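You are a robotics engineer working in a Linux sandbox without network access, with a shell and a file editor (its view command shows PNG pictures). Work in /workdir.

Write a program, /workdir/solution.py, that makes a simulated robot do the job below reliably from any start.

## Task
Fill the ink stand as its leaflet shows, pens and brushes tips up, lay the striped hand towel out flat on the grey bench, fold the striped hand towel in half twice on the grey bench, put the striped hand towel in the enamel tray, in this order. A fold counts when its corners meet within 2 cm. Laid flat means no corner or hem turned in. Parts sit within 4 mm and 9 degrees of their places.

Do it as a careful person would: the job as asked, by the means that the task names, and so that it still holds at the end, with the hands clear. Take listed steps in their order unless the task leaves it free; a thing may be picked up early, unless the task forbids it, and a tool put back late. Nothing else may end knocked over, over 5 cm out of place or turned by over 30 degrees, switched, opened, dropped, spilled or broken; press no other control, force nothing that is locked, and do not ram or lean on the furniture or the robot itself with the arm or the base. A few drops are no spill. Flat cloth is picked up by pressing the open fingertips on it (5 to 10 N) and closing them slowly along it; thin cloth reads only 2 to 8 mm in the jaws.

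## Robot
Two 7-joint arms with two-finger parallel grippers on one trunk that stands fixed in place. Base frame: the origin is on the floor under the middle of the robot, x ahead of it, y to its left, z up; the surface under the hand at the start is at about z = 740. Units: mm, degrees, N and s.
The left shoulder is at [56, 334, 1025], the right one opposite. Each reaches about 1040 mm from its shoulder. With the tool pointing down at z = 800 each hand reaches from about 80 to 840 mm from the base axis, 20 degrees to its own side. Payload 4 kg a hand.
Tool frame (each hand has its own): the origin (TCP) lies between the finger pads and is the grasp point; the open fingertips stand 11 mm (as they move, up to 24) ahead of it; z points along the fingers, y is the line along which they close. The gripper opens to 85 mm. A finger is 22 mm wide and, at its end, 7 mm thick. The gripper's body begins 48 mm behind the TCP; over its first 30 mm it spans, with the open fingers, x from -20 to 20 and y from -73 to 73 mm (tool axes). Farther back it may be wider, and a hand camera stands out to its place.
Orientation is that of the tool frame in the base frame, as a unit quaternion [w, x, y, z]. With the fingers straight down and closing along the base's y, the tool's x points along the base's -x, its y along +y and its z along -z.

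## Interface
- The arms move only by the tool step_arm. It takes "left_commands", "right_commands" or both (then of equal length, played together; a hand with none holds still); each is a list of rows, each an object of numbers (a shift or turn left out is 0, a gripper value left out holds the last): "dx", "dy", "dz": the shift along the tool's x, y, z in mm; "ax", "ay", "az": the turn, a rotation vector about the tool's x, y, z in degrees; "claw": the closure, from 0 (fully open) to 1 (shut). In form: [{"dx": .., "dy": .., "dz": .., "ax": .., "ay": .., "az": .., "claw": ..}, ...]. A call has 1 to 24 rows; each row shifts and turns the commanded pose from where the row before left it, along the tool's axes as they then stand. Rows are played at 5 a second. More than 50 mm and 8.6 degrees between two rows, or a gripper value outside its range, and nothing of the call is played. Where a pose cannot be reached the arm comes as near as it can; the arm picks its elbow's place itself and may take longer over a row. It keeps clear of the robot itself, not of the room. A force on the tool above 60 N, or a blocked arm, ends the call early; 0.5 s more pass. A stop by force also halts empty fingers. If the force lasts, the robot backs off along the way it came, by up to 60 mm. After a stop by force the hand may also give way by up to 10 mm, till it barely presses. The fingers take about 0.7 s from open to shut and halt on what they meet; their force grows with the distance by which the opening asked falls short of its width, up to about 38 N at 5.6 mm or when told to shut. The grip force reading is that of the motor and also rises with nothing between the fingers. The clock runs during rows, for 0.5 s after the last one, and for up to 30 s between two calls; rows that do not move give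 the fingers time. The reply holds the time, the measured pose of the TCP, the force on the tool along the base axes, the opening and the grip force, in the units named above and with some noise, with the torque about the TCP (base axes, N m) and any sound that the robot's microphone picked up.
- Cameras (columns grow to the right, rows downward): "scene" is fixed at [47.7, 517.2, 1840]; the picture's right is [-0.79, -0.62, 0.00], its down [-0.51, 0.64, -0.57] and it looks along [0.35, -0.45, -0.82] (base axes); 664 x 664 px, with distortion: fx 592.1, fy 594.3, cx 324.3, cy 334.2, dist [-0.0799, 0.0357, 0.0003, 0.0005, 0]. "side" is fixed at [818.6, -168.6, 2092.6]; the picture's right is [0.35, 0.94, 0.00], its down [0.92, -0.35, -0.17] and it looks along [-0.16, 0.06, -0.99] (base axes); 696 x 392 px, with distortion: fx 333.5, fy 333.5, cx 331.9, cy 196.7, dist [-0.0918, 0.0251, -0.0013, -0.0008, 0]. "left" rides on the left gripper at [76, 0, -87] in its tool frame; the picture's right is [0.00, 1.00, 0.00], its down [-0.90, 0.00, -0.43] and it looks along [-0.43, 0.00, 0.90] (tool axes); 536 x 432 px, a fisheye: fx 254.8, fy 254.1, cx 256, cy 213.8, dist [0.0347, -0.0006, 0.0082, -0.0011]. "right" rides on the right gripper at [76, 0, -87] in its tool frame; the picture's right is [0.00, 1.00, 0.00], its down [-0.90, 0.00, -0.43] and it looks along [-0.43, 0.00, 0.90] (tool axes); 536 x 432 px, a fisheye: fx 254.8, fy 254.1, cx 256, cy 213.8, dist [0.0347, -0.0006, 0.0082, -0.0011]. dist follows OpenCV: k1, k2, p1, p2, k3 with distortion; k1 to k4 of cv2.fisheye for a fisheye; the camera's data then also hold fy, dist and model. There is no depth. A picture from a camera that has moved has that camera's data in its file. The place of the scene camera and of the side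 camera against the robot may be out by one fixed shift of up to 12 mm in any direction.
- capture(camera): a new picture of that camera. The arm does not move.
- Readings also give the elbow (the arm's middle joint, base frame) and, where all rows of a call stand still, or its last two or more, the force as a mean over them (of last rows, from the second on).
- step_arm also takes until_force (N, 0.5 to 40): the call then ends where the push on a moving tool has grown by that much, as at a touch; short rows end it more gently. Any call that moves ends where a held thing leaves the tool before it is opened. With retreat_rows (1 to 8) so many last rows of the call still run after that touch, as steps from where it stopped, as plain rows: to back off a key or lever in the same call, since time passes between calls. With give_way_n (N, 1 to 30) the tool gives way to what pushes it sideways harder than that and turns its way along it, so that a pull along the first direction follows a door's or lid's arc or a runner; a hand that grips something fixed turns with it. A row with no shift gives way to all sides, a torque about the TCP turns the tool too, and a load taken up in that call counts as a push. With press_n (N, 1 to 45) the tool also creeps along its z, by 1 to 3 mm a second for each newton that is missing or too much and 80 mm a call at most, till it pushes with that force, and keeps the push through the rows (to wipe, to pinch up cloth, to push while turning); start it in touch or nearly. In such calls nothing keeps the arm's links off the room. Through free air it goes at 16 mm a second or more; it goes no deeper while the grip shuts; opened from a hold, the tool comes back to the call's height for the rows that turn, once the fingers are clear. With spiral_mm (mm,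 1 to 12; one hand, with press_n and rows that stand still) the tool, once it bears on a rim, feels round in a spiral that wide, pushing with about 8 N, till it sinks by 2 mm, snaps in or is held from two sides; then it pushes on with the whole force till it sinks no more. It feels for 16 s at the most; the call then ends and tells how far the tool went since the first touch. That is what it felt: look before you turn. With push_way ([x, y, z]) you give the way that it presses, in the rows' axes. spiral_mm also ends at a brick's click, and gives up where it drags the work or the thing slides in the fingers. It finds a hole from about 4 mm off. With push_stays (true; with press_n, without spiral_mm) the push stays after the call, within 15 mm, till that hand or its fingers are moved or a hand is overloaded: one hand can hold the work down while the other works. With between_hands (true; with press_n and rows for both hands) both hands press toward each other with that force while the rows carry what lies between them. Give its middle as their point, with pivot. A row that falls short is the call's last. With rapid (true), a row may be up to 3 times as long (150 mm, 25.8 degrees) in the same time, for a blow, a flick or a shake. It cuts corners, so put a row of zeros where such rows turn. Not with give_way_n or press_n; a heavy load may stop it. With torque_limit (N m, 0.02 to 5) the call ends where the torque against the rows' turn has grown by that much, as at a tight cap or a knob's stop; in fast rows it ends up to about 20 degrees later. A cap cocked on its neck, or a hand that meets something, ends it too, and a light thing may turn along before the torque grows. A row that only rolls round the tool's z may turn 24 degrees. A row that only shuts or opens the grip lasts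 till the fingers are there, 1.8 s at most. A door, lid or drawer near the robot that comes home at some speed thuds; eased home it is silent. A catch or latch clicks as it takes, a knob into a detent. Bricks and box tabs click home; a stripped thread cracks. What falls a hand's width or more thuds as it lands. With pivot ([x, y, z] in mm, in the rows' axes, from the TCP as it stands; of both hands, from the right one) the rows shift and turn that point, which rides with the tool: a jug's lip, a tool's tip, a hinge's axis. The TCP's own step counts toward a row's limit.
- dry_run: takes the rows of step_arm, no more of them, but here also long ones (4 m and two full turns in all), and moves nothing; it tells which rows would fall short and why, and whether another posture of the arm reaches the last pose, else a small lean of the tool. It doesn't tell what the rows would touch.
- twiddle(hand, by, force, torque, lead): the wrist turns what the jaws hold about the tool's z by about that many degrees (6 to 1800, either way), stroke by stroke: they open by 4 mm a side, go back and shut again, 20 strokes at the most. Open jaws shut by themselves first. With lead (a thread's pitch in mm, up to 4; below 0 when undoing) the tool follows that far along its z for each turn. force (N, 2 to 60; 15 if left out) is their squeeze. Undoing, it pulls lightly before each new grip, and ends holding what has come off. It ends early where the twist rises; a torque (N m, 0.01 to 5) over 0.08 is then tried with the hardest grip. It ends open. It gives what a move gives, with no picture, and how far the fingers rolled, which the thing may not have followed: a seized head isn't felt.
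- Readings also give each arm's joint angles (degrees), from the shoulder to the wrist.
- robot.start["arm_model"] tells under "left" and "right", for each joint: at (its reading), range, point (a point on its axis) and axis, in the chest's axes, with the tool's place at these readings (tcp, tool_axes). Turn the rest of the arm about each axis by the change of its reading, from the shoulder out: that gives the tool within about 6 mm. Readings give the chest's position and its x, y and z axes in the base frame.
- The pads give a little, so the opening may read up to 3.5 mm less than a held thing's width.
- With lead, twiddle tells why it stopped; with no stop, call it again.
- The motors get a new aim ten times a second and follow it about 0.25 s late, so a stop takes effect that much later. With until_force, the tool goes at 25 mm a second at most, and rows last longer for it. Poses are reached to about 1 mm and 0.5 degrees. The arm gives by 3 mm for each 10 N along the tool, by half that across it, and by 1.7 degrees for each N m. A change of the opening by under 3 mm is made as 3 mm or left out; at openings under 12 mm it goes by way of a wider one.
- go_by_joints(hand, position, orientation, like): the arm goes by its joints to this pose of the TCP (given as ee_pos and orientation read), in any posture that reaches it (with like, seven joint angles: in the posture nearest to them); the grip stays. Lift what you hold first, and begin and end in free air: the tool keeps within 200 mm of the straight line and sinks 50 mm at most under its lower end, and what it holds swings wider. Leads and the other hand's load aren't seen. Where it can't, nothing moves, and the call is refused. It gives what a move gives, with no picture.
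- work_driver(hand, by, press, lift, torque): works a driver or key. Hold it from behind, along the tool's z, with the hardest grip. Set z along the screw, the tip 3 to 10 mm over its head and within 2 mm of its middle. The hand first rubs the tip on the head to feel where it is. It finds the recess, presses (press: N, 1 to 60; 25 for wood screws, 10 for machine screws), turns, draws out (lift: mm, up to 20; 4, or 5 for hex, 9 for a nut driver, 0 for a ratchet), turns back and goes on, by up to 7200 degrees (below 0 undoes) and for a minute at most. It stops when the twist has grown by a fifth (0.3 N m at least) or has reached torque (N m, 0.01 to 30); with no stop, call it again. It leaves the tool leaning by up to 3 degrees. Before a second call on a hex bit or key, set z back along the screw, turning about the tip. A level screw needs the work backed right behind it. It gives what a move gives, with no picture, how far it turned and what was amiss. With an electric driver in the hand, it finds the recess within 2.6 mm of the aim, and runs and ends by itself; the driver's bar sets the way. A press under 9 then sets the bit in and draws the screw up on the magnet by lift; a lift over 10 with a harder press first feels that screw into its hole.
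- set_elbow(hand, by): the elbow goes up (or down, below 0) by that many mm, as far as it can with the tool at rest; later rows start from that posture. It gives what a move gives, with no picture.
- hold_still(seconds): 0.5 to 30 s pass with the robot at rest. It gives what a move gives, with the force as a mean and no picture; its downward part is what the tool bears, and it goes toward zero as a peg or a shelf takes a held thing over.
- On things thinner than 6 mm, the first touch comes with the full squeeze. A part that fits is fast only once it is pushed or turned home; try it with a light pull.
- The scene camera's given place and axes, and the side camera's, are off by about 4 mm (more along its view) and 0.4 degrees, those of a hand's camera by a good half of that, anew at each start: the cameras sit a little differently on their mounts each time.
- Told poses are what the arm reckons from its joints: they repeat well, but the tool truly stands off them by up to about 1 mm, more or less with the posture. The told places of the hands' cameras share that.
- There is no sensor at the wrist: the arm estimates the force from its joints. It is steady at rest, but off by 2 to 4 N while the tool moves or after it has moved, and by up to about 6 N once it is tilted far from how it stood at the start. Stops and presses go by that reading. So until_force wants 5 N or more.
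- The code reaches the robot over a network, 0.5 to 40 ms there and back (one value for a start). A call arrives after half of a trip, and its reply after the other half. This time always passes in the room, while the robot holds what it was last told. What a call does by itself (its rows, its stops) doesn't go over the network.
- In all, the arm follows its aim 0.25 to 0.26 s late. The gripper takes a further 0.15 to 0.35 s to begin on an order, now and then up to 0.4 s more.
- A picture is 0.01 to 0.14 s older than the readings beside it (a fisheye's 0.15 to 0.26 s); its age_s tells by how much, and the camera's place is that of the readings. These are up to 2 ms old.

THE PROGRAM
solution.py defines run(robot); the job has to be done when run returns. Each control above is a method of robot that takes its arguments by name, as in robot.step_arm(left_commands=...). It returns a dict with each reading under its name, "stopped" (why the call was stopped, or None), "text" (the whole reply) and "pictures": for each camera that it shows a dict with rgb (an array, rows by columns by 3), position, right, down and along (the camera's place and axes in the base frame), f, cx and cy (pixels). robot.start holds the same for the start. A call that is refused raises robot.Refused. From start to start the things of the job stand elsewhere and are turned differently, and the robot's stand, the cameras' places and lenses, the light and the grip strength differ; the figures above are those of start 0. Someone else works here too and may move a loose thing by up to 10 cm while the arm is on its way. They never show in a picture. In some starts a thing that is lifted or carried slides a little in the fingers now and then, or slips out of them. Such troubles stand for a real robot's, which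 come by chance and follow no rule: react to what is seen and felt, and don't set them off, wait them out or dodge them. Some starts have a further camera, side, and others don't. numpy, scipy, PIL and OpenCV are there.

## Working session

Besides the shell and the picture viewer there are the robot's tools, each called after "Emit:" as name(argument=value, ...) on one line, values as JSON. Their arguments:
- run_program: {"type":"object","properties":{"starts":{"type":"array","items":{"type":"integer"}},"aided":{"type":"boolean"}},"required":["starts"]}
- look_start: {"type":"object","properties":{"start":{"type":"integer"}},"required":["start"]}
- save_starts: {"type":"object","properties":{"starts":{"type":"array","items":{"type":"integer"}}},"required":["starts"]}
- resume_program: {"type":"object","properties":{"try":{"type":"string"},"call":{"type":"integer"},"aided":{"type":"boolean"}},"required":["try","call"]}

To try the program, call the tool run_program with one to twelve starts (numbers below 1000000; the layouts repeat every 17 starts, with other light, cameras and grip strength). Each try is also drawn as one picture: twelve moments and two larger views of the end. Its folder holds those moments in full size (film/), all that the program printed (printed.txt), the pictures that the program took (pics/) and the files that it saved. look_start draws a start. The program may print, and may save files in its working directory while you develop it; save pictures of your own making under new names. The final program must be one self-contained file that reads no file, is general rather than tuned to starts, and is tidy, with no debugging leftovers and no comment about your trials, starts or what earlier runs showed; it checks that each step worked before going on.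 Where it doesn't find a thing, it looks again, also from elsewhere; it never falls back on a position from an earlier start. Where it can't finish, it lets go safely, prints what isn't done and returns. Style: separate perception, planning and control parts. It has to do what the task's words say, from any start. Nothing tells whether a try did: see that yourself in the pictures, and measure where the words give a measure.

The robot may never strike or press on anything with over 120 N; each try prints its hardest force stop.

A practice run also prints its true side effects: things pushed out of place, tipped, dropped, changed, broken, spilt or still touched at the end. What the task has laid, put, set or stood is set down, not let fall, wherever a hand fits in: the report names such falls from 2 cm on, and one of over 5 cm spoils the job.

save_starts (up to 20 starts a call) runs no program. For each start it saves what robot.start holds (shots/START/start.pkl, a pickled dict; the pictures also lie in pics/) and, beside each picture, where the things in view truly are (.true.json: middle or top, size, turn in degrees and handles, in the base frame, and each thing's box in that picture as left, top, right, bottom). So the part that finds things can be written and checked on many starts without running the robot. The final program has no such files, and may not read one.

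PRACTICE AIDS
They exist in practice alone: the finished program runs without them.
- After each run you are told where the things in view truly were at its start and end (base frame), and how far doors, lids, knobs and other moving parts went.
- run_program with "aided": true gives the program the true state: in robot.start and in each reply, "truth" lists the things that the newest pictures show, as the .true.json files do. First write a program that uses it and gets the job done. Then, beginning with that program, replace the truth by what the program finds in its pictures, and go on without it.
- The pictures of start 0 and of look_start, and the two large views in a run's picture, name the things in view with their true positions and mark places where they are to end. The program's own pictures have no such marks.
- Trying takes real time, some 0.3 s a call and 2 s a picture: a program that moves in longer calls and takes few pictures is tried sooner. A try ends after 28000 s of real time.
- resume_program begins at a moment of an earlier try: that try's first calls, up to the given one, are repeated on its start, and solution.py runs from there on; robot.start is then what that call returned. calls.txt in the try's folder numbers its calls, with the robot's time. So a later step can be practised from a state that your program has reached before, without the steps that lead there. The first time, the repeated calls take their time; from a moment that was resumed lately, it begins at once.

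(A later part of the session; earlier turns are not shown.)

```bash
cd /workdir && cat src/e1_work.py src/c0_arm.py src/z_log.py src/y6.py src/y4.py src/y5.py
```

```text
class Unfinished(Exception):
    """A step of the job could not be done."""


class Worker:
    """Looking and moving about over the bench, for all steps of the job."""

    PARKED = {"left": Pose(np.array([380.0, 490.0, 1080.0]), tool_axes(-20.0)),
              "right": Pose(np.array([420.0, -390.0, 1080.0]), tool_axes(15.0))}

    def __init__(self, robot):
        self.hands = Hands(robot)
        self.mount_error = {hand: np.zeros(6) for hand in HANDS}
        self.bench_tone = {hand: None for hand in HANDS}
        self.scene = None

    def look(self, hand):
        """A picture is a little older than its readings, so the arm first comes to rest."""
        hands = self.hands
        hands.rest()
        view = View(hands.picture(hand), hands.pose(hand), hands.opening(hand), self.mount_error[hand], self.bench_tone[hand])
        if self.bench_tone[hand] is None:
            self.bench_tone[hand] = view.bench_tone
        return view

    def reach(self, hand, goal, relief, load=None, opening=None, then=()):
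        """Go up as far as the things on the way ask for, across, and down; tell whether the hand arrived.

        Where that, or the poses to come in `then`, would strain the arm, it crosses by its joints into a better posture.
        """
        hands, arm = self.hands, self.hands.arms[hand]
        points = hand_points(85.0) if load is None else np.vstack([hand_points(40.0), load])
        for higher in (0.0, 110.0, None):
            start = hands.aim[hand]
            level = crossing_level(hand, start, goal, relief, points)
            crossing = [pose.at_height(level) for pose in (start, goal) if pose.point[2] < level]
            strain = arm.strain(hands.joints(hand), path_through(hand, [start, *crossing, goal, *then]), relief.wall)
            if strain <= 0.0:
                return hands.move(hand, *crossing, goal, opening=opening) is None
            swing = None if higher is None else swing_route(arm, hands.joints(hand), start, [goal, *then], level + higher, relief, points)
            note("strain", hand, strain, swing and swing.strain, swing and swing.joints)
            if swing is None or swing.strain > strain - 2.0:
                break
            if swing.leaving.point[2] > start.point[2] + 1.0:
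                hands.move(hand, swing.leaving)
            if hands.swing(hand, swing.arrival, swing.joints):
                return hands.move(hand, goal, opening=opening) is None
        if strain > 18.0 or crossing and hands.move(hand, *crossing, opening=opening):
            return False
        return hands.move(hand, goal, opening=opening) is None

    def make_way_for(self, hand, relief):
        other = "left" if hand == "right" else "right"
        if np.linalg.norm(self.hands.aim[other].point - self.PARKED[other].point) > 20.0:
            self.reach(other, self.PARKED[other], relief)

    def travel(self, hand, goal, relief, load=None, opening=None, then=()):
        """Move one hand with the other out of its way."""
        self.make_way_for(hand, relief)
        return self.reach(hand, goal, relief, load, opening, then)

    def look_down(self, hand, point, height, relief, **options):
        pose = viewpoint(hand, relief, point, height, **options)
        if pose is None:
            return None
        load = options.get("load")
        return self.look(hand) if self.travel(hand, pose, relief, load, opening=85.0 if load is None else None) else None

    def survey(self, aside=0.0):
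        """Look over the whole bench from three places; `aside` shifts them for another try."""
        relief = Relief(self.scene)
        left, right, middle = (camera_above(hand, (x + 0.4 * aside, y + aside), 440.0, 0.0, 15.0)
                               for hand, x, y in (("left", 480.0, 280.0), ("right", 480.0, -350.0), ("right", 490.0, -70.0)))
        self.reach("right", right, relief, opening=85.0)
        self.reach("left", left, relief, opening=85.0)
        views = [self.look("left"), self.look("right")]
        self.travel("right", middle, relief)
        views.append(self.look("right"))
        self.scene = read_scene(views, self.scene)

    def pinch(self, tools, opening, inward=None, grip=0.0):
        """Press the open fingertips on the cloth and close them slowly, with a level shift `inward` for each hand; tell whether all hold it.

        A ridge of several layers is closed on only as far as `grip`: squeezed harder, its inner layers are pushed out.
        """
        hands = self.hands
        hands.follow({hand: [tool] for hand, tool in tools.items()}, until_force=10.0)
        hands.stay(tools, 5, press_n=9.0)
        last = grip + 10.7 if grip else 0.0
        shares = np.linspace(0.0, 1.0, int((opening - last) / 6.1) + 2)[1:]
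        openings = [*(opening + (last - opening) * shares), *[grip] * (grip > 0.0)]
        paths = {hand: [hands.aim[hand].shifted(at(inward[hand], 0.0) * (1.0 - width / opening) if inward else 0.0) for width in openings] for hand in tools}
        hands.play(paths, openings, press_n=9.0)
        if not grip and max(hands.opening(hand) for hand in tools) > 4.5:
            hands.stay(tools, 4, opening=0.0, press_n=3.0)
        hands.follow({hand: [hands.aim[hand].shifted(UP * 12.0)] for hand in tools})
        hands.forget_press(tools)
        return all(grip + 0.5 < hands.opening(hand) < 30.0 for hand in tools)

    def unpinch(self, names, opening):
        """The reverse of a pinch, from just above the ground: the fingertips spread the ridge out again."""
        hands = self.hands
        hands.follow({hand: [hands.aim[hand].shifted(-UP * 14.0)] for hand in names}, until_force=7.0)
        hands.stay(names, 3, press_n=7.0)
        openings = np.linspace(16.0, opening, int(opening / 8.0))
        hands.play({hand: [hands.aim[hand]] * len(openings) for hand in names}, openings, press_n=7.0)
        hands.follow({hand: [hands.aim[hand].shifted(UP * 50.0)] for hand in names})
        hands.forget_press(names)

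    def stand_back(self):
        """Leave both hands open and clear of everything; what one still holds is first lowered till it rests."""
        hands = self.hands
        for hand in HANDS:
            if 0.5 < hands.opening(hand) < 45.0 and hands.grip_force(hand) > 2.5:
                hands.move(hand, hands.aim[hand].at_height(BENCH_Z + 20.0), until_force=6.0)
                hands.stay([hand], 3, opening=hands.opening(hand) + 15.0)
        for hand in HANDS:
            self.reach(hand, self.PARKED[hand], Relief(self.scene))
# --------------------------------------------------------------------------------------
# Planning: the arms' paths and postures
# --------------------------------------------------------------------------------------

UPPER_ARM, FOREARM, HAND_LENGTH = 421.0, 314.0, 309.0


def shoulder(hand):
    return np.array([60.0, 335.0 * SIDE[hand], 1025.0])


def wrist_roll(hand, pose):
    """How far the camera is turned from the way the arm points."""
    pointing = heading(pose.point - pose.axes[:, 2] * HAND_LENGTH - shoulder(hand))
    return abs(facing_and_lean(hand, pose.axes)[0] - pointing)


def swivel_axes(hand, span):
    """Across the line from shoulder to wrist: the way up, and the way outward."""
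    top = unit(UP - unit(span) * unit(span)[2])
    return np.array([top, SIDE[hand] * np.cross(top, unit(span))])


def upper_arm(hand, span, swivel):
    """The line from shoulder to elbow, with the elbow swung outward by `swivel`."""
    cos = np.clip((UPPER_ARM ** 2 + span @ span - FOREARM ** 2) / (2 * UPPER_ARM * np.linalg.norm(span)), -1.0, 1.0)
    return UPPER_ARM * (unit(span) * cos + way(swivel) @ swivel_axes(hand, span) * np.sqrt(1.0 - cos ** 2))


def reachable(hand, pose, roll=125.0):
    """Whether the arm holds this tool pose with its elbow up, its wrist bent and its joints off their ends."""
    span = pose.point - pose.axes[:, 2] * HAND_LENGTH - shoulder(hand)
    if not 262.0 < np.linalg.norm(span) < 715.0 or wrist_roll(hand, pose) > roll:
        return False
    for swivel in (20.0, -15.0, 45.0):
        upper = upper_arm(hand, span, swivel)
        hinge = np.cross(span - upper, pose.axes[:, 2])
        if (24.0 < angle_between(span - upper, pose.axes[:, 2]) < 110.0 and angle_between(hinge, np.cross(upper, span)) < 115.0
                and angle_between(hinge, -pose.axes[:, 1]) < 148.0):
            return True
    return False


def line_of(hand, start, end, rows):
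    """Tool poses on the way from one to another, with the roll kept inside the wrist's range."""
    first, last = facing_and_lean(hand, start.axes), facing_and_lean(hand, end.axes)
    poses = []
    for share in np.arange(1, rows + 1) / rows:
        angles = first + (last - first) * share
        poses.append(Pose(start.point + (end.point - start.point) * share, tool_axes(angles[0], angles[1:])))
    return poses


def rows_needed(hand, start, end, step):
    change = facing_and_lean(hand, end.axes) - facing_and_lean(hand, start.axes)
    swing = np.hypot(abs(change[0]) + 0.5 * np.linalg.norm(change[1:]), np.linalg.norm(change[1:]))
    return int(max(1, np.ceil(np.linalg.norm(end.point - start.point) / step), np.ceil(swing / 8.0)))


def path_through(hand, poses, step=45.0):
    """One pose per row, from the first of these poses through the others."""
    return [pose for start, end in zip(poses, poses[1:]) for pose in line_of(hand, start, end, rows_needed(hand, start, end, step))]


class Arm:
    """An arm's kinematics. The robot follows rows with the least joint motion, so its elbow drifts."""

    def __init__(self, start, hand):
        model = start["arm_model"][hand]
        chest = Pose(np.array(start["chest position"], float), np.array(start["chest axes"], float).T)
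        self.hand, self.told, self.limits = hand, np.array(model["at"], float), np.array(model["range"], float)
        self.points, self.axes = chest.place(model["point"]), np.array(model["axis"], float) @ chest.axes.T
        self.tool = Pose(chest.place(model["tcp"]), chest.axes @ np.array(model["tool_axes"], float).T)

    def links(self, joints):
        """The tool's pose, and a point on each joint's axis with its direction."""
        frame, points, axes = Pose(np.zeros(3), np.eye(3)), [], []
        for point, axis, swing in zip(self.points, self.axes, turn(self.axes * (joints - self.told)[:, None])):
            points.append(frame.place(point))
            axes.append(frame.axes @ axis)
            frame = Pose(frame.place(point - swing @ point), frame.axes @ swing)
        return Pose(frame.place(self.tool.point), frame.axes @ self.tool.axes), np.array(points), np.array(axes)

    def followed(self, joints, goal):
        """The joints after a short move of the tool to `goal`."""
        for _ in range(3):
            tool, points, axes = self.links(joints)
            jacobian = np.vstack([np.cross(axes, tool.point - points).T / 1000.0, axes.T])
            miss = np.r_[(goal.point - tool.point) / 1000.0, Rotation.from_matrix(goal.axes @ tool.axes.T).as_rotvec()]
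            joints = joints + np.degrees(jacobian.T @ np.linalg.solve(jacobian @ jacobian.T + 1e-4 * np.eye(6), miss))
        return joints

    def posture(self, pose, swivel):
        """The joints for a tool pose, with the elbow swung outward by `swivel`."""
        span = pose.point - pose.axes[:, 2] * HAND_LENGTH - self.points[1]
        upper = upper_arm(self.hand, span, swivel)
        wanted = [UP, upper, span - upper, pose.axes[:, 2], pose.axes[:, 0]]
        joints = np.zeros(7)
        joints[1::2] = [angle_between(*wanted[index:index + 2]) for index in range(3)]
        for index in range(4):
            tool, points, axes = self.links(joints)
            now, goal, axis = (points[3] - points[1], points[5] - points[3], tool.axes[:, 2], tool.axes[:, 0])[index], wanted[index + 1], axes[2 * index]
            joints[2 * index] = heading([now @ goal - (now @ axis) * (goal @ axis), np.cross(now, goal) @ axis])
        return self.followed(joints, pose)

    def strain(self, joints, path, wall):
        """How near a path comes to the joints' ends, the wall or a straight wrist. Under 0 it is easy, from 10 on it would fail."""
        worst = -10.0
        for pose in path:
            joints = self.followed(joints, pose)
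            tool, points, _ = self.links(joints)
            swivel = heading(swivel_axes(self.hand, points[5] - points[1]) @ (points[3] - points[1]))
            slack = np.minimum(joints - self.limits[:, 0], self.limits[:, 1] - joints) * [0.4, 1.0, 0.4, 2.0, 0.4, 2.0, 0.4]
            worst = max(worst, 11.0 - slack.min(), 0.25 * (wall + 125.0 - points[3, 1]), 0.25 * (abs(swivel - 15.0) - 38.0),
                        0.9 * (16.0 - joints[5]), 3.0 * np.linalg.norm(tool.point - pose.point) - 10.0)
            if worst > 40.0:
                break
        return float(worst)

    def best_posture(self, joints, path, wall):
        """The posture at the first pose of a path from which it goes best, and its strain; nearer to `joints` is better."""
        postures = [self.posture(path[0], swivel) for swivel in (20.0, 5.0, 35.0, -10.0, 48.0, -22.0)]
        strains = [self.strain(posture, path, wall) for posture in postures]
        best = np.argmin([max(strain, -3.0) + 0.02 * abs(posture - joints).max() + 0.2 * index
                          for index, (strain, posture) in enumerate(zip(strains, postures))])
        return postures[best], strains[best]


import sys as _sys, os as _os, re as _re, pickle as _pickle, time as _time
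np.set_printoptions(precision=1, suppress=True, linewidth=220)
_logf = open('log.txt', 'w', buffering=1)
_print = print
def log(*a): _print(*a, file=_logf)
try: RUN, START = [int(a) for a in _re.findall(r'\d+', _os.path.basename(_os.getcwd()))[:2]]
except Exception: RUN = START = 0
LIMIT = 700
class Spy:
    def __init__(s, robot):
        if 'arm_model' not in robot.start: robot.start.update({k: v for k, v in _pickle.load(open('/workdir/shots/%d/start.pkl' % (START % 17), 'rb')).items() if k in ('arm_model',)})
        s.r = robot; s.start = robot.start; s.Refused = robot.Refused; s.n = 0; s.T = {}; s.last = robot.start; s.note(robot.start); s.t0 = _time.time()
    def note(s, o):
        for t in o.get('truth') or []: s.T[t['name']] = t
    def step_arm(s, **k):
        if s.last['t'] - s.start['t'] > LIMIT: raise TimeoutError('limit')
        o = s.r.step_arm(**k); s.n += 1; s.note(o); s.last = o
        opt = {a: (np.round(np.asarray(b, float), 2).tolist()) for a, b in k.items() if not a.endswith('_commands')}
        for h in HANDS:
            if h + '_commands' in k:
                ex = [l[:110] for l in o['text'].split('\n') if ('out of reach' in l or 'first touch' in l or 'sound' in l or 'short' in l or 'clear of' in l)]
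                el = o[h + '_elbow']; s.wall = s.T['grey bench']['top'][1] - 590 if 'grey bench' in s.T else -9999
                if el[2] < 1000 or el[1] < s.wall + 130: ex.append('ELBOW %s' % el)
                log('  #%d t%.0f %s' % (s.n, o['t'], h[0].upper()), len(k[h + '_commands']), np.array(o[h + '_ee_pos']), 'w%.1f g%.0f' % (o[h + '_gripper_width'], o[h + '_grasp_force']), 'F', np.array(o[h + '_wrist_force']), opt or '', (o['stopped'] or '')[8:90], *ex)
        return o
    def capture(s, camera):
        o = s.r.capture(camera=camera); s.n += 1; s.note(o)
        rec = {k: v for k, v in s.last.items() if k.endswith(('_pos', '_orientation', '_width', 'angles'))}
        rec['truth'] = o.get('truth'); rec['tag'] = _sys._getframe(3).f_code.co_name + '<' + _sys._getframe(4).f_code.co_name; W = getattr(s, 'worker', None)
        if W and camera in HANDS: rec['mount'] = W.mount_error[camera]; rec['bench'] = W.bench_tone[camera]
        _pickle.dump(rec, open('cap%03d.pkl' % s.n, 'wb'))
        log('  #%d cap' % s.n, camera, rec['tag'], 'wall %.0f' % (_time.time() - s.t0))
        return o
    def __getattr__(s, n):
        f = getattr(s.r, n)
        def g(**k):
            try: o = f(**k)
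            except s.Refused as e: log('* REFUSED', n, str(e)[:300]); raise
            s.n += 1; s.note(o); s.last = {**s.last, **o}
            if n != 'hold_still': log('  #%d t%.0f' % (s.n, o.get('t', 0)), n, k.get('hand'), np.array(k.get('like', [])), np.array(o.get('%s_joint angles' % k.get('hand'), [])), o.get('stopped'))
            return o
        return g

def note(what, *a):
    T = SPY.T; out = []; part = None
    if sys_caller() in ('TowelWork', 'Spreader', 'Folder'): return towel_note(what, *a)
    for x in a:
        if isinstance(x, Part): part = x; out.append(x.colour)
        elif isinstance(x, Pose):
            t = T.get(part.name if part else 'ink stand')
            c = x.place(UP * part.shape.height / 2) if part else x.point - UP * 13
            out.append('%s yaw %.1f tilt %.0f' % (c, x.yaw, tilt_of(x)))
            if t: out.append('ERR %s %.1f' % (c - t['centre'], wrap(x.yaw - t['yaw'], 90)))
        elif isinstance(x, np.ndarray): out.append(np.array2string(x, precision=2))
        elif isinstance(x, float): out.append('%.2f' % x)
        else: out.append(x)
    if what == 'examine': out.append('c%.2f' % getattr(fit_part, 'miss', 0))
    if part and what in ('touch', 'spiral', 'seated', 'not seated', 'sight') and part.name in T and 'ink stand' in T:
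        t, st = T[part.name], T['ink stand']; F = level_frame(st['centre'], SEAT_Z + part.shape.height / 2, st['yaw'] + 90)
        out.append('TRUE off %s yaw %d tilt %d stand %s %s' % (F.local(t['centre']) - at(part.seat, 0), t['yaw'] - st['yaw'], t['tilt'], st['centre'][:2], st['yaw']))
    log('*', what, *out)

def sys_caller(): return type(_sys._getframe(2).f_locals.get('self')).__name__
def towel_note(what, *a):
    t = SPY.T.get('striped hand towel', {}); c = np.array(t.get('own_corners', np.zeros((4, 3))), float); out = []
    for x in a:
        if isinstance(x, Cloth):
            out.append('area %.2f' % (x.area / TOWEL_LENGTH / TOWEL_WIDTH)); cl = x
        elif isinstance(x, list) and x and isinstance(x[0], Corner):
            for k in x[:5]:
                d = np.linalg.norm(c[:, :2] - k.point, axis=1); i = d.argmin()
                if k.score > 0.4: out.append('%s%.2f h%.0f f%.0f %s' % ('S' if k.striped else 'C', k.score, k.height, k.free, 'c%d:%.0f' % (i, d[i]) if d[i] < 25 else 'FALSE'))
        elif isinstance(x, Pose): out.append('%s %.1f' % (x.point[:2], x.yaw))
        elif isinstance(x, float): out.append('%.1f' % x)
        else: out.append(x)
    if what in ('inspect', 'fold seen', 'trail'):
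        im = draw_cloth(cl, a[2] if what == 'inspect' else [], c); cv2.imwrite('i%03d.jpg' % SPY.n, im[..., ::-1])
    if what.startswith('fold'): out.append('meet %s' % np.array([np.linalg.norm(c[i] - c[j]) for i, j in ((0, 3), (1, 2), (0, 1), (2, 3), (0, 2), (1, 3))]).astype(int))
    if what in ('released', 'slid') or what.startswith('fold'): out.append('x %s' % (c[:, 0] - SPY.worker.scene.front).astype(int))
    if what == 'took':
        for h in a[0]:
            d = np.linalg.norm(c - tip_of(SPY.worker.hands.pose(h)), axis=1); out.append('%s->c%d:%.0f' % (h[0], d.argmin(), d.min()))
    log('*', '#%d t%.0f' % (SPY.n, SPY.last['t']), what, *out, '| open', t.get('lies_open'), 'top %.0f' % (t.get('top_z', 0) - 740), 'z', (c[:, 2] - 740).astype(int))
def draw_cloth(C, corners, truth):
    t = C.plan.tones; g = t[..., 0] - (t[..., 1] + t[..., 2]) / 3
    im = np.ascontiguousarray(np.uint8(np.clip(np.exp(np.stack([g + t[..., 1], g, g + t[..., 2]], -1)) * 125, 0, 255))); P = C.plan; q = lambda p: tuple(int(round(a)) for a in P.cells(p))
    for p in C.outline()[::3]: im[q(p)[1], q(p)[0]] = (255, 255, 0)
    corners = [c for c in corners if c.score > 0.4]
    for c in corners:
        col = (255, 0, 0) if c.striped else (0, 200, 0)
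        cv2.line(im, q(c.point), q(c.point + c.long * 40), col, 1); cv2.line(im, q(c.point), q(c.point + c.short * 20), col, 1)
    for i, p in enumerate(truth): cv2.circle(im, q(C.view.on_level(C.view.project(np.array(p)), P.z)), 5, [(255, 0, 0), (0, 160, 0), (255, 0, 255), (0, 0, 0)][i], 2)
    im = np.ascontiguousarray(im[::-1, ::-1]); H, W = im.shape[:2]
    for c in corners: u, v = q(c.point); cv2.putText(im, '%d h%d' % (c.score * 100, c.height), (W - u + 5, H - v - 5), 0, 0.55, (255, 255, 0), 1)
    im = np.ascontiguousarray(im[40:-40, 60:-60]); cv2.putText(im, '%d #%d' % (START, SPY.n), (5, 20), 0, 0.7, (255, 255, 255), 2)
    return im
LIMIT=1000
def run(robot):
    global SPY
    SPY=robot=Spy(robot); W=robot.worker=Worker(robot); filler=StandFiller(W); W.survey()
    for name,step in (('STAND',filler.run),('TOWEL',lambda:put_towel_away(W)),('CHECK',filler.fill),('PARK',W.stand_back)):
        try: step(); log('*',name,'DONE t%.0f'%SPY.last['t'])
        except Unfinished as e: log('*',name,'UNFINISHED',e)
        except TimeoutError: log('* LIMIT'); break
        except Exception:
            import traceback; log('* CRASH', traceback.format_exc())
LIMIT=430
def run(robot):
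    global SPY
    SPY=robot=Spy(robot); W=robot.worker=Worker(robot)
    try:
        work=TowelWork(W); W.scene.seated=set(PARTS); work.settle(); log('* place',work.place.point,work.place.yaw,W.scene.front)
        for _ in range(3):
            flat=Spreader(work).run(); log('* FLAT')
            if Folder(work).run(flat): log('* DONE'); break
            log('* REDO'); work.give_up_holds()
    except Unfinished as e: log('* UNFINISHED',e)
    except TimeoutError: log('* LIMIT')
    except Exception:
        import traceback; log('* CRASH', traceback.format_exc())
LIMIT=150; INSET=19.; OPEN2=50.
V=eval(open('/workdir/var.txt').read())
def corners(): return np.array(SPY.T['striped hand towel']['own_corners'], float)
def tell(what, F):
    c=corners(); L=F.local(c); t=SPY.T['striped hand towel']
    log('*', what, 'w%.1f'%SPY.last['right_gripper_width'], 'tip', F.local(tip_of(SPY.worker.hands.pose('right'))).round().astype(int), ' '.join(str(p.round().astype(int)) for p in L), 'meet', np.array([np.linalg.norm(c[i]-c[j]) for i,j in ((0,3),(1,2),(0,1),(2,3),(0,2),(1,3))]).astype(int), 'top %d'%(t['top_z']-740), t['lies_open'])
def snap(name, cam='left'):
    SPY.worker.hands.rest(); o=SPY.r.capture(camera=cam); SPY.n+=1; cv2.imwrite(name+'.jpg', o['pictures'][cam]['rgb'][...,::-1])
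def begin(robot):
    global SPY
    SPY=robot=Spy(robot); W=robot.worker=Worker(robot); f='/workdir/v/scene%d.pkl'%START
    import pickle
    if _os.path.exists(f):
        d,W.bench_tone=pickle.load(open(f,'rb'))
        def back(v):
            if isinstance(v,tuple) and v and v[0]=='Pose': return Pose(*v[1:])
            if isinstance(v,tuple) and v and v[0]=='Plan': p=Plan.__new__(Plan); p.__dict__=v[1]; return p
            return v
        W.scene=Scene(**{k:back(v) for k,v in d.items()})
    else:
        W.survey(); d={k:(('Pose',v.point,v.axes) if isinstance(v,Pose) else ('Plan',v.__dict__) if isinstance(v,Plan) else v) for k,v in W.scene.__dict__.items() if k not in ('spots','seated')}
        pickle.dump((d,W.bench_tone),open(f,'wb'))
    W.scene.seated=set(PARTS); work=TowelWork.__new__(TowelWork); work.worker,work.hands,work.holds=W,W.hands,{}; work.settle(); return W, work
def run(robot):
    try: experiment(robot)
    except Exception:
        import traceback; log('* CRASH', traceback.format_exc())
```

```bash
cd /workdir && cat lg.sh sel.sh; ls runs | grep -E '^04[0-8]' | tr '\n' ' '; for s in 17 24; do echo == $s; grep '^\* #' runs/046_start$s/log.txt | cut -c1-230 | tail -n 60; done
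```

```text
#!/bin/bash
# lg.sh run [start] : starred log lines
for d in /workdir/runs/$1_start${2:-*}; do echo "== $(basename $d)"; grep -A${A:-0} '^\*' $d/log.txt | grep -v '^--' | grep -v "strain\|${X:-zzzz}" | cut -c1-${W:-185}; done
sel () 
{ 
    awk -v a=$2 -v b=$3 '/^  #/{match($0,/#[0-9]+/); n=substr($0,RSTART+1,RLENGTH-1)+0} n>=a && n<=b' runs/$1/log.txt | grep -v " cap " | cut -c1-${W:-170}
}
040_start32 041_start32 042_start32 043_start32 044_start32 045_start32 046_start17 046_start19 046_start20 046_start21 046_start24 046_start25 046_start26 046_start27 046_start28 046_start29 046_start30 046_start33 047_start0 047_start1 048_start2 == 17
* #450 t714 inspect right area 0.27 S0.95 h0 f44 c0:2 S0.84 h0 f36 c3:5 C0.48 h5 f18 FALSE | open 0.27 top 73 z [ 1  1 73  1]
* #450 t714 open None [] | open 0.27 top 73 z [ 1  1 73  1]
* #455 t727 took {'right': (2.9, (44.0, 1.0))} r->c0:5 | open 0.25 top 72 z [ 8  1 72  1]
* #464 t750 inspect left area 0.49 C0.99 h3 f78 c1:1 C0.62 h13 f64 FALSE | open 0.48 top 80 z [62  3  4  1]
* #469 t767 took {'left': (2.5, (78.0, 1.0))} l->c1:21 | open 0.47 top 80 z [62  1  4  1]
* #472 t774 stretched 337.3 | open 0.08 top 301 z [286 273  76  65]
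* #474 t778 shaken | open 0.36 top 298 z [285 272 110 105]
* #477 t783 trail left area 0.34 True [141, 147, 151] | open 0.64 top 109 z [94 79  3  1]
* #479 t784 trail right area 0.41 True [187, 162, 154] | open 0.64 top 109 z [95 79  3  1]
* #482 t789 released x [ -2  -6 188 185] | open 0.77 top 5 z [-60 -64   1   1]
* #489 t799 inspect right area 0.76 C0.91 h3 f78 c2:2 S0.84 h5 f78 c3:4 S0.62 h1 f78 c0:2 | open 0.77 top 5 z [-60 -64   1   1]
* #489 t799 open [309.1  -9.1] -0.2 [(-1, 1), (-1, -1)] | open 0.77 top 5 z [-60 -64   1   1]
* #495 t812 slid x [ 22  30 288 275] | open 1.0 top 6 z [1 1 1 1]
* #502 t820 inspect right area 1.02 C0.98 h0 f78 c2:1 S0.89 h5 f78 c0:5 C0.86 h0 f78 c1:2 S0.83 h2 f78 c3:5 | open 1.0 top 6 z [1 1 1 1]
* #502 t820 open [402.6 -28.7] -0.9 [] | open 1.0 top 6 z [1 1 1 1]
* #502 t820 fold plan [0.0, 0.0] 40.0 [431.  -25.3] 0.0 24.1 meet [253 258 353 348 439 428] x [ 22  30 288 275] | open 1.0 top 6 z [1 1 1 1]
* #511 t847 took {'left': (2.5, None), 'right': (2.5, None)} l->c1:160 r->c3:157 | open 0.92 top 26 z [2 1 1 1]
* #514 t859 fold laid 40.0 meet [252 259   4  12 263 248] x [22 22 21 26] | open 0.51 top 26 z [2 1 2 3]
* #520 t870 fold seen area 0.51 [359.  -25.9] 0.5 264.7 180.0 96.9 meet [252 259   4  12 263 248] x [22 23 21 26] | open 0.54 top 8 z [2 1 2 3]
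* #520 t870 fold plan [7.0, 7.0] 40.0 [382.  -25.3] 0.0 23.2 meet [252 259   4  12 263 248] x [22 23 21 26] | open 0.54 top 8 z [2 1 2 3]
* #526 t886 took {'left': (5.1, None), 'right': (4.8, None)} l->c3:96 r->c3:187 | open 0.45 top 28 z [2 1 2 3]
* #528 t896 fold laid 40.0 meet [14  4  4 20  8 18] x [29 25 22 42] | open 0.25 top 28 z [1 3 6 5]
* #534 t907 fold seen area 0.27 [337.3 -25.9] 0.5 184.9 137.9 95.0 meet [13  5  4 19  8 17] x [29 25 22 41] | open 0.27 top 17 z [1 3 6 6]
* #542 t925 took {'right': (8.0, None)} r->c1:167 | open 0.22 top 37 z [1 3 5 5]
* #551 t944 took {'right': (8.0, None)} r->c1:168 | open 0.21 top 41 z [1 3 5 6]
* #560 t962 took {'right': (6.8, None)} r->c3:166 | open 0.2 top 42 z [1 3 5 6]
* #570 t976 inspect right area 0.27 C0.95 h12 f78 FALSE C0.93 h11 f78 FALSE S0.88 h3 f78 FALSE S0.56 h0 f6 c2:2 | open 0.26 top 13 z [1 2 6 6]
* #570 t976 open None [] | open 0.26 top 13 z [1 2 6 6]
* #575 t990 took {'right': (3.6, (78.0, 1.0))} r->c1:154 | open 0.24 top 28 z [1 3 5 6]
== 24
* #301 t482 inspect right area 0.17 S0.85 h3 f46 c3:3 S0.80 h0 f34 c0:3 | open 0.18 top 58 z [ 1  1 55  1]
* #301 t482 open None [] | open 0.18 top 58 z [ 1  1 55  1]
* #307 t495 took {'right': (2.4, (46.0, -1.0))} r->c3:10 | open 0.18 top 57 z [ 1  1 53 17]
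* #316 t516 inspect left area 0.53 C0.82 h5 f44 c2:1 C0.80 h0 f78 c1:2 | open 0.55 top 77 z [ 1  2  3 64]
* #322 t527 took {'left': (8.0, (44.0, -1.0))} l->c2:16 | open 0.51 top 77 z [ 1  2 19 64]
* #325 t535 stretched 335.3 | open 0.14 top 313 z [ 64 117 293 289]
* #327 t539 shaken | open 0.33 top 312 z [ 84 116 293 288]
* #330 t544 trail left area 0.27 True [91, 104, 117] | open 0.53 top 122 z [  1   1 103  97]
* #332 t546 trail right area 0.33 True [142, 133, 105] | open 0.53 top 122 z [  1   1 103  97]
* #335 t550 released x [190 135 -23 -14] | open 0.71 top 7 z [   1    1 -104  -53]
* #342 t561 inspect right area 0.66 S0.97 h0 f78 c0:3 C0.95 h5 f78 c1:1 S0.72 h8 f78 c3:11 | open 0.72 top 7 z [   1    1 -104  -53]
* #342 t561 open None [] | open 0.72 top 7 z [   1    1 -104  -53]
* #350 t587 took {'left': (2.4, (78.0, -1.0)), 'right': (2.4, (78.0, -1.0))} l->c1:17 r->c0:19 | open 0.71 top 27 z [  1   1 -84 -29]
* #353 t593 stretched 339.3 | open 0.11 top 300 z [269 268  79  86]
* #355 t598 shaken | open 0.27 top 299 z [268 266  81  91]
* #358 t603 trail left area 0.24 True [122, 121, 118] | open 0.5 top 108 z [77 77  1  1]
* #360 t604 trail right area 0.27 True [110, 112, 104] | open 0.5 top 108 z [77 77  1  1]
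* #363 t609 released x [-12  -7 178 153] | open 0.83 top 10 z [-14   0   1   3]
* #372 t623 inspect right area 0.70 C0.97 h3 f78 c2:1 S0.93 h3 f78 c3:6 | open 0.83 top 10 z [-14   0   1   3]
* #372 t623 open [ 235.1 -208.1] -4.5 [(-1, 1), (-1, -1)] | open 0.83 top 10 z [-14   0   1   3]
* #379 t641 slid x [ 30  27 282 280] | open 1.0 top 12 z [2 3 1 3]
* #388 t655 inspect right area 0.99 C0.98 h2 f78 c1:2 S0.97 h0 f78 c0:3 C0.78 h0 f78 c2:2 S0.72 h13 f78 c3:11 | open 1.0 top 12 z [2 3 1 3]
* #388 t655 open [ 351.8 -209.9] 0.2 [(1, -1)] | open 1.0 top 12 z [2 3 1 3]
* #394 t672 swept | open 1.0 top 6 z [2 4 1 1]
* #401 t681 inspect right area 1.02 C0.97 h2 f78 c1:2 S0.96 h0 f78 c0:3 C0.95 h3 f78 c2:2 S0.90 h10 f78 c3:5 | open 1.0 top 6 z [2 4 1 1]
* #401 t681 open [ 352.7 -210.2] 0.3 [] | open 1.0 top 6 z [2 4 1 1]
* #401 t681 fold plan [0.0, 0.0] 40.0 [ 381.  -208.5] 0.0 24.1 meet [255 255 353 356 438 434] x [ 31  27 282 286] | open 1.0 top 6 z [2 4 1 1]
* #411 t712 took {'left': (2.4, None), 'right': (2.4, None)} l->c1:158 r->c3:161 | open 0.93 top 27 z [2 3 1 1]
* #414 t723 fold laid 40.0 meet [256 255   7   7 262 249] x [23 22 22 24] | open 0.52 top 26 z [2 1 4 8]
* #422 t740 fold seen area 0.50 [ 307.  -211.3] -0.3 262.0 179.1 97.4 meet [256 255   7   7 262 249] x [23 22 22 24] | open 0.54 top 10 z [2 1 4 8]
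* #422 t740 fold plan [7.0, 7.0] 40.0 [ 332.  -208.5] 0.0 23.2 meet [256 255   7   7 262 249] x [23 22 22 24] | open 0.54 top 10 z [2 1 4 8]
* #431 t766 took {'left': (5.6, None), 'right': (2.8, None)} l->c3:96 r->c3:181 | open 0.45 top 31 z [2 1 3 8]
* #441 t785 took {'left': (3.2, None), 'right': (5.6, None)} l->c3:101 r->c3:183 | open 0.45 top 31 z [3 1 3 8]
* #451 t804 took {'left': (4.8, None), 'right': (5.2, None)} l->c3:91 r->c3:187 | open 0.42 top 30 z [2 1 3 7]
* #463 t826 inspect right area 0.26 S0.79 h23 f78 FALSE C0.70 h5 f32 FALSE S0.67 h3 f78 c2:1 C0.61 h26 f76 FALSE | open 0.25 top 39 z [1 1 2 7]
* #463 t826 open None [] | open 0.25 top 39 z [1 1 2 7]
* #470 t848 took {'right': (2.4, (78.0, -1.0))} r->c3:9 | open 0.26 top 34 z [ 1  1  3 15]
* #480 t872 inspect left area 0.45 C0.91 h0 f78 FALSE | open 0.45 top 80 z [ 1  2  1 60]
* #486 t898 took {'left': (5.2, (78.0, 1.0))} l->c1:20 | open 0.44 top 80 z [ 1  1  1 60]
* #489 t906 stretched 387.2 | open 0.33 top 316 z [149 266 278 284]
* #491 t911 shaken | open 0.2 top 300 z [ 85 265 180 284]
* #500 t925 inspect left area 0.51 C0.94 h0 f50 c2:1 S0.94 h0 f78 c0:1 | open 0.5 top 50 z [ 1 12  1 35]
* #505 t937 took {'left': (0.0, (50.0, -1.0))} l->c1:52 | open 0.5 top 50 z [ 1  9  1 35]
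* #513 t946 inspect left area 0.50 C0.97 h0 f78 c2:1 S0.94 h0 f78 c0:2 | open 0.5 top 50 z [ 1  9  1 35]
* #518 t959 took {'left': (0.0, (78.0, -1.0))} l->c2:51 | open 0.49 top 50 z [ 1  8  1 35]
* #530 t978 inspect right area 0.46 C0.98 h3 f78 c2:2 S0.94 h0 f78 c0:3 S0.92 h12 f78 FALSE | open 0.44 top 39 z [1 9 1 1]
* #530 t978 open None [] | open 0.44 top 39 z [1 9 1 1]
```

```bash
cd /workdir && for s in 19 26; do echo == $s; grep '^\* #' runs/046_start$s/log.txt | cut -c3-200 | tail -n 62; done; . ./sel.sh; W=200 sel 046_start24 446 456;  W=200 sel 046_start17 536 562
```

```text
== 19
#316 t503 inspect right area 0.18 S0.96 h3 f36 c0:3 C0.80 h39 f36 FALSE C0.50 h10 f32 FALSE C0.43 h29 f26 FALSE | open 0.18 top 59 z [ 1  1 33  3]
#316 t503 open None [] | open 0.18 top 59 z [ 1  1 33  3]
#323 t517 took {'right': (2.0, (36.0, 1.0))} r->c0:14 | open 0.17 top 55 z [22  1 34  3]
#334 t541 inspect left area 0.44 C0.56 h3 f78 c1:16 | open 0.45 top 77 z [65  1  2  6]
#340 t555 took {'left': (2.3, (78.0, 1.0))} l->c1:8 | open 0.43 top 77 z [65  5  4  6]
#343 t562 stretched 317.4 | open 0.12 top 297 z [290 271  79  65]
#345 t566 shaken | open 0.31 top 298 z [289 272  94  83]
#348 t571 trail left area 0.39 True [158, 163, 166] | open 0.65 top 107 z [98 81  1  1]
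#350 t572 trail right area 0.39 True [148, 174, 116] | open 0.65 top 107 z [98 81  1  1]
#353 t578 released x [-22   0 176 125] | open 0.77 top 20 z [-43 -59   1   1]
#360 t588 inspect right area 0.75 C0.99 h5 f78 c2:2 C0.55 h11 f78 c1:19 S0.50 h12 f78 c0:19 S0.45 h19 f60 FALSE | open 0.76 top 20 z [-44 -59   1   1]
#360 t588 open None [] | open 0.76 top 20 z [-44 -59   1   1]
#367 t604 took {'right': (2.3, (78.0, 1.0))} r->c2:20 | open 0.75 top 21 z [-58 -37   1   1]
#377 t628 inspect left area 0.39 S0.79 h7 f78 c0:10 S0.41 h8 f78 FALSE | open 0.41 top 78 z [15  1 50  6]
#383 t646 took {'left': (3.2, (78.0, -1.0))} l->c0:17 | open 0.4 top 78 z [29  1 49  5]
#386 t652 stretched 409.1 | open 0.15 top 303 z [303 144 276 137]
#388 t656 shaken | open 0.17 top 301 z [301 116 276 124]
#397 t670 inspect left area 0.52 S0.74 h21 f74 c0:20 | open 0.51 top 49 z [17 11 29  3]
#403 t689 took {'left': (2.3, None)} l->c0:19 | open 0.5 top 49 z [30 11 29  5]
#406 t696 stretched 425.5 | open 0.17 top 301 z [301 153 277 119]
#408 t700 shaken | open 0.2 top 300 z [300 120 277 137]
#417 t714 inspect left area 0.54 S0.52 h10 f78 c0:3 S0.46 h13 f76 FALSE | open 0.53 top 49 z [12 12 33  6]
#423 t732 took {'left': (2.3, (78.0, -1.0))} l->c0:21 | open 0.53 top 49 z [ 9 12 33  1]
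#426 t739 stretched 406.1 | open 0.15 top 301 z [280 149 277 138]
#428 t744 shaken | open 0.32 top 299 z [279 153 277 134]
#441 t766 inspect right area 0.49 S0.55 h21 f36 c0:16 S0.51 h15 f56 FALSE C0.47 h5 f14 FALSE | open 0.48 top 34 z [ 1 12  2  5]
#441 t766 open None [] | open 0.48 top 34 z [ 1 12  2  5]
#446 t779 took {'right': (2.0, None)} r->c0:8 | open 0.47 top 34 z [ 7 12  2  5]
#458 t804 inspect right area 0.36 C0.91 h5 f36 c2:2 S0.42 h10 f48 FALSE C0.41 h12 f40 FALSE | open 0.39 top 63 z [14  1  1  3]
#458 t804 open None [] | open 0.39 top 63 z [14  1  1  3]
#465 t820 took {'right': (7.2, None)} r->c2:8 | open 0.38 top 61 z [11  3 14  3]
#478 t849 inspect right area 0.37 | open 0.37 top 41 z [ 5  9 24  2]
#478 t849 open None [] | open 0.37 top 41 z [ 5  9 24  2]
#486 t872 took {'right': (2.9, None)} r->c0:18 | open 0.34 top 41 z [18  9 23  2]
#498 t896 inspect right area 0.29 C0.72 h10 f34 c2:5 S0.44 h29 f52 c3:7 | open 0.31 top 52 z [36  1 10 35]
#498 t896 open None [] | open 0.31 top 52 z [36  1 10 35]
#505 t910 took {'right': (1.7, (34.0, 1.0))} r->c2:19 | open 0.29 top 52 z [36  1 24 36]
#517 t938 inspect left area 0.37 | open 0.4 top 76 z [28  1 73  1]
#523 t956 took {'left': (1.7, None)} l->c0:36 | open 0.39 top 76 z [24  1 73  1]
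#526 t963 stretched 426.9 | open 0.17 top 310 z [292 176 297 136]
#528 t967 shaken | open 0.28 top 303 z [291 127 297 111]
#537 t982 inspect left area 0.48 | open 0.47 top 49 z [ 1 10 49  4]
#543 t1000 took {'left': (2.0, None)} l->c3:36 | open 0.44 top 49 z [ 1 10 49  3]
== 26
#267 t423 inspect left area 0.45 C0.94 h0 f78 c1:1 C0.80 h24 f44 FALSE | open 0.46 top 76 z [58  1  1  1]
#273 t440 took {'left': (2.4, (78.0, 1.0))} l->c1:21 | open 0.46 top 76 z [58  1  1  1]
#276 t447 stretched 324.5 | open 0.09 top 300 z [284 272  75  74]
#278 t451 shaken | open 0.39 top 299 z [284 271 109 103]
#281 t456 trail left area 0.34 True [137, 143, 151] | open 0.64 top 109 z [94 80  1 29]
#283 t458 trail right area 0.17 True [166, 168, 192] | open 0.64 top 109 z [94 80  1 29]
#286 t462 released x [-12  -5 184 178] | open 0.8 top 29 z [-48 -64   1  29]
#295 t476 inspect right area 0.77 C0.94 h0 f78 c2:3 S0.57 h0 f78 c0:6 C0.50 h8 f78 c1:11 | open 0.8 top 29 z [-48 -64   1  29]
#295 t476 open [ 262.8 -175.1] 2.5 [(1, -1), (-1, 1), (-1, -1)] | open 0.8 top 29 z [-48 -64   1  29]
#301 t490 slid x [ 14  21 277 253] | open 1.0 top 29 z [ 1  1  1 29]
#308 t499 inspect right area 1.02 C0.98 h0 f78 c2:4 S0.93 h2 f78 c0:2 C0.85 h3 f78 c1:6 | open 1.0 top 29 z [ 1  1  1 29]
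#308 t499 open [ 343.1 -187.2] -0.9 [(1, -1)] | open 1.0 top 29 z [ 1  1  1 29]
#315 t517 swept | open 0.94 top 65 z [ 2  1  1 65]
#322 t527 inspect right area 0.95 C0.99 h0 f78 c2:4 C0.87 h0 f78 c1:6 S0.68 h16 f78 c3:3 | open 0.95 top 24 z [15  1  1 22]
#322 t527 open [ 377.  -226.9] 0.5 [(-1, -1)] | open 0.95 top 24 z [15  1  1 22]
#329 t543 slid x [ 62  20 275 286] | open 0.95 top 19 z [ 1  1  1 19]
#336 t554 inspect right area 0.97 C0.98 h3 f78 c2:3 S0.87 h23 f78 c3:5 C0.84 h0 f78 c1:6 S0.58 h2 f78 c0:2 | open 0.95 top 19 z [ 1  1  1 19]
#336 t554 open None [] | open 0.95 top 19 z [ 1  1  1 19]
#344 t584 took {'left': (2.4, (78.0, 1.0)), 'right': (2.1, (78.0, 1.0))} l->c1:18 r->c0:22 | open 0.89 top 26 z [ 8  1  1 23]
#347 t590 stretched 332.4 | open 0.11 top 299 z [281 274  75  58]
#349 t594 shaken | open 0.26 top 297 z [279 272  81  77]
#352 t600 trail left area 0.35 True [145, 154, 162] | open 0.69 top 107 z [90 79  1 22]
#354 t601 trail right area 0.41 True [183, 171, 113] | open 0.69 top 107 z [90 79  1 22]
#357 t606 released x [-13  -7 184 191] | open 0.82 top 22 z [-43 -64   1  22]
#366 t621 inspect right area 0.79 C0.98 h0 f78 c2:3 S0.59 h0 f78 c0:8 S0.56 h18 f78 c3:1 C0.52 h0 f78 c1:11 | open 0.82 top 22 z [-43 -64   1  22]
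#366 t621 open [ 257.9 -186.6] 1.0 [(-1, 1), (-1, -1)] | open 0.82 top 22 z [-43 -64   1  22]
#373 t638 slid x [ 33  19 275 279] | open 0.99 top 21 z [ 1  1  1 21]
#380 t647 inspect right area 1.02 C0.96 h0 f78 c2:4 C0.92 h0 f78 c1:6 S0.82 h16 f78 c3:1 S0.78 h14 f78 c0:8 | open 0.99 top 21 z [ 1  1  1 21]
#380 t647 open [ 347.2 -190. ] 1.0 [(-1, -1)] | open 0.99 top 21 z [ 1  1  1 21]
#387 t666 swept | open 1.0 top 20 z [ 1  1  1 20]
#394 t676 inspect right area 1.02 C0.97 h3 f78 c2:4 C0.89 h0 f78 c1:6 S0.89 h5 f78 c0:1 S0.84 h20 f78 c3:3 | open 1.0 top 20 z [ 1  1  1 20]
#394 t676 open [ 350.5 -193. ] 1.6 [(1, -1)] | open 1.0 top 20 z [ 1  1  1 20]
#402 t702 took {'left': (2.4, (78.0, -1.0)), 'right': (2.4, (78.0, -1.0))} l->c2:18 r->c3:52 | open 0.89 top 27 z [1 1 1 6]
#405 t708 stretched 296.1 | open 0.1 top 301 z [ 79  79 271 274]
#407 t713 shaken | open 0.22 top 299 z [ 98  94 270 273]
#410 t718 trail left area 0.24 True [116, 114, 113] | open 0.51 top 109 z [ 9  1 79 81]
#412 t719 trail right area 0.36 True [115, 115, 113] | open 0.51 top 109 z [ 9  1 79 81]
#415 t724 released x [155 158 -23  -3] | open 0.68 top 12 z [  6   1 -92 -95]
#424 t738 inspect right area 0.64 C0.94 h3 f78 c1:5 S0.78 h3 f78 c3:3 C0.72 h0 f78 c2:17 S0.46 h11 f78 c0:5 | open 0.66 top 12 z [  6   1 -93 -95]
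#424 t738 open None [] | open 0.66 top 12 z [  6   1 -93 -95]
#431 t762 took {'right': (1.5, None)} r->c0:16 | open 0.65 top 27 z [ 18   1 -93 -88]
#443 t786 inspect right area 0.49 C0.94 h0 f78 c1:4 C0.68 h20 f78 c2:5 S0.47 h45 f18 c0:2 | open 0.48 top 43 z [43  1  6  1]
#443 t786 open None [] | open 0.48 top 43 z [43  1  6  1]
#450 t808 took {'right': (2.4, (78.0, 1.0))} r->c1:19 | open 0.47 top 43 z [42  1  9  1]
#460 t832 inspect left area 0.47 S0.79 h0 f64 c3:0 | open 0.49 top 78 z [ 1 44  1  1]
#465 t846 took {'left': (2.4, (64.0, -1.0))} l->c3:14 | open 0.47 top 78 z [ 1 44  1  3]
#468 t852 stretched 407.9 | open 0.23 top 299 z [142 273 143 272]
#470 t857 shaken | open 0.17 top 298 z [105 271 123 270]
#479 t871 inspect left area 0.53 S0.90 h0 f76 FALSE S0.86 h0 f78 c0:3 C0.65 h5 f22 c2:3 | open 0.52 top 50 z [ 7 21  1  1]
#485 t890 took {'left': (3.3, (76.0, -1.0))} l->c3:19 | open 0.52 top 50 z [ 6 21  1 13]
#488 t898 stretched 383.4 | open 0.22 top 302 z [154 271 138 287]
#490 t902 shaken | open 0.23 top 300 z [128 271 114 285]
#499 t916 inspect left area 0.53 S0.92 h19 f56 FALSE S0.88 h0 f78 c0:3 C0.81 h0 f78 c2:2 | open 0.51 top 51 z [ 7 22  1  4]
#505 t934 took {'left': (2.4, (78.0, 1.0))} l->c0:19 | open 0.5 top 51 z [ 1 22  1  5]
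#508 t941 stretched 330.2 | open 0.08 top 299 z [275 271  80  80]
#510 t945 shaken | open 0.36 top 299 z [285 271  92 100]
#513 t950 trail left area 0.25 True [108, 104, 112] | open 0.46 top 108 z [82 81  1  1]
#515 t951 trail right area 0.08 True [106, -277, -277] | open 0.46 top 108 z [82 81  1  1]
#518 t956 released x [-12  -8 125 147] | open 0.73 top 19 z [-62 -62   1   1]
#525 t967 inspect right area 0.70 C0.90 h15 f78 FALSE S0.72 h14 f66 c3:17 C0.68 h5 f78 c1:6 S0.57 h11 f78 c0:11 | open 0.72 top 19 z [-62 -62   1   1]
#525 t967 open None [] | open 0.72 top 19 z [-62 -62   1   1]
#531 t987 took {'right': (2.4, (66.0, 1.0))} r->c3:14 | open 0.7 top 28 z [-55 -63   1   1]
  #446 t792 R 3 [ 377.6 -211.2  844.6] w50.4 g0 F [ 0.9  0.5 -0.4]  
  #447 t793 L 2 [ 229.3 -211.1  844.9] w50.8 g0 F [ 1.   0.8 -0.3]  
  #448 t797 L 2 [ 229.7 -210.9  769.3] w50.8 g0 F [1.4 1.3 1.2] {'until_force': 10.0} 
  #448 t797 R 2 [ 377.7 -211.2  769.4] w50.4 g0 F [ 1.   0.3 -0.2] {'until_force': 10.0} 
  #449 t799 L 5 [ 230.8 -212.9  763.9] w50.0 g1 F [ 0.1 -0.7  6.5] {'press_n': 9.0} 
  #449 t799 R 5 [ 376.7 -210.9  763.3] w51.2 g2 F [0.6 0.4 9.4] {'press_n': 9.0} 
  #450 t802 L 7 [ 231.7 -214.3  767.1] w5.6 g5 F [-1.2 -0.9 11.4] {'press_n': 9.0} 
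  #450 t802 R 7 [ 377.2 -210.3  766.5] w5.6 g4 F [-0.3  2.3  9.5] {'press_n': 9.0} 
  #451 t804 L 1 [ 230.9 -210.7  771.7] w4.8 g4 F [ 2.3 -0.5  0.2]  
  #451 t804 R 1 [ 376.4 -211.5  775.1] w5.2 g4 F [0.  1.  0.2]  
* #451 t804 took {'left': (4.8, None), 'right': (5.2, None)} l->c3:91 r->c3:187 | open 0.42 top 30 z [2 1 3 7]
  #452 t806 L 24 [ 222.  -202.6  919.4] w4.8 g4 F [ 0.8  0.6 -1.2]  in row 11 (right hand): the force on the tool passed its limit at 60 N (the readin
  #452 t806 R 24 [ 366.7 -216.6  920.8] w5.2 g4 F [ 1.2  0.4 -1. ]  in row 11 (right hand): the force on the tool passed its limit at 60 N (the readin
* again
  #453 t812 L 24 [ 385.  -143.8  837.3] w4.8 g3 F [-0.5  0.4  0.3]  
  #453 t812 R 24 [ 384.  -273.1  836.9] w5.2 g3 F [-2.2  0.3  0.1]  
  #454 t814 L 3 [ 436.3 -144.   783.6] w4.8 g3 F [ 0.5  0.  -1.8]  
  #454 t814 R 3 [ 436.4 -273.4  783.9] w4.8 g3 F [ 0.8  0.5 -0.1]  
  #455 t815 L 2 [ 436.3 -143.9  783.5] w29.6 g0 F [ 0.5  0.  -1.9]  
  #455 t815 R 2 [ 436.4 -273.3  783.9] w30.0 g0 F [ 0.8  0.6 -0.2]  
  #456 t817 L 4 [ 436.4 -140.5  873.6] w29.6 g0 F [ 0.8 -2.5 -1.8]  
  #456 t817 R 4 [ 435.4 -277.7  874.3] w30.0 g0 F [ 0.8 -0.1 -0.2]  
  #538 t914 R 12 [ 343.2 -102.9  851.5] w78.5 g0 F [ 1.5 -0.4 -1.2]  
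  #539 t917 R 2 [ 342.  -103.4  776.2] w78.5 g0 F [ 1.9  0.3 -0.6] {'until_force': 10.0} 
  #540 t919 R 5 [ 341.8 -103.1  759.7] w78.5 g0 F [2.1 1.1 1.7] {'press_n': 9.0} 
  #541 t924 R 11 [ 342.  -102.5  767.9] w8.4 g3 F [0.9 0.7 8.6] {'press_n': 9.0} 
  #542 t925 R 1 [ 341.7 -103.4  775.7] w8.0 g2 F [ 0.6  1.3 -2.2]  
* #542 t925 took {'right': (8.0, None)} r->c1:167 | open 0.22 top 37 z [1 3 5 5]
  #543 t926 R 1 [ 341.9 -102.7  768. ] w8.0 g2 F [1.  0.7 1.1] {'until_force': 7.0} in row 1 (right hand): the force on the tool changed by as much as was asked; the 
  #544 t927 R 3 [ 342.1 -102.6  767.5] w8.0 g2 F [ 0.2 -0.1  7.2] {'press_n': 7.0} 
  #545 t930 R 9 [ 341.7 -102.8  757.8] w78.8 g0 F [1.8 0.6 3.3] {'press_n': 7.0} 
  #546 t932 R 2 [ 342.1 -102.4  805.9] w78.8 g0 F [ 1.3  0.1 -2.1]  
  #547 t932 R 2 [ 340.8 -102.2  852.1] w78.8 g0 F [ 0.5  0.9 -3. ]  
  #548 t936 R 2 [ 340.4 -102.9  776. ] w78.8 g0 F [2.  0.2 0.6] {'until_force': 10.0} 
  #549 t938 R 5 [ 340.5 -102.6  761.9] w78.8 g0 F [1.1 0.5 1.4] {'press_n': 9.0} 
  #550 t943 R 11 [ 340.8 -101.5  768. ] w8.4 g4 F [0.3 1.6 8.8] {'press_n': 9.0} 
  #551 t944 R 1 [ 340.5 -102.7  776. ] w8.0 g3 F [ 1.7  1.7 -3.3]  
* #551 t944 took {'right': (8.0, None)} r->c1:168 | open 0.21 top 41 z [1 3 5 6]
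  #552 t945 R 1 [ 340.9 -102.1  768.7] w8.0 g2 F [1.6 1.1 1.6] {'until_force': 7.0} in row 1 (right hand): the force on the tool changed by as much as was asked; the 
  #553 t946 R 3 [ 340.8 -102.1  768.1] w8.0 g2 F [1.4 0.1 6.8] {'press_n': 7.0} 
  #554 t950 R 9 [ 340.1 -102.2  757.6] w78.1 g0 F [0.3 0.7 4.5] {'press_n': 7.0} 
  #555 t952 R 2 [ 339.6 -102.4  806.3] w78.1 g0 F [ 1.2  0.  -1.6]  
  #556 t952 R 2 [ 341.  -102.6  850.8] w78.1 g0 F [ 0.9  0.9 -2.9]  
  #557 t956 R 2 [ 341.3 -102.8  775.8] w78.1 g0 F [2.4 1.8 0.8] {'until_force': 10.0} 
  #558 t958 R 5 [ 341.7 -102.6  760.3] w78.1 g0 F [ 2.9  2.  -0.2] {'press_n': 9.0} 
  #559 t962 R 11 [ 342.1 -100.8  768.2] w9.1 g16 F [ 2.1  1.  10.4] {'press_n': 9.0} 
  #560 t962 R 1 [ 341.3 -102.6  775.8] w6.8 g8 F [ 2.3  0.1 -2.3]  
* #560 t962 took {'right': (6.8, None)} r->c3:166 | open 0.2 top 42 z [1 3 5 6]
  #561 t964 R 1 [ 341.6 -101.7  768.8] w6.8 g7 F [ 1.9 -0.7  1.5] {'until_force': 7.0} in row 1 (right hand): the force on the tool changed by as much as was asked; the 
  #562 t965 R 3 [ 341.6 -101.9  768.2] w6.8 g8 F [ 1.5 -0.5  7.6] {'press_n': 7.0} 
```

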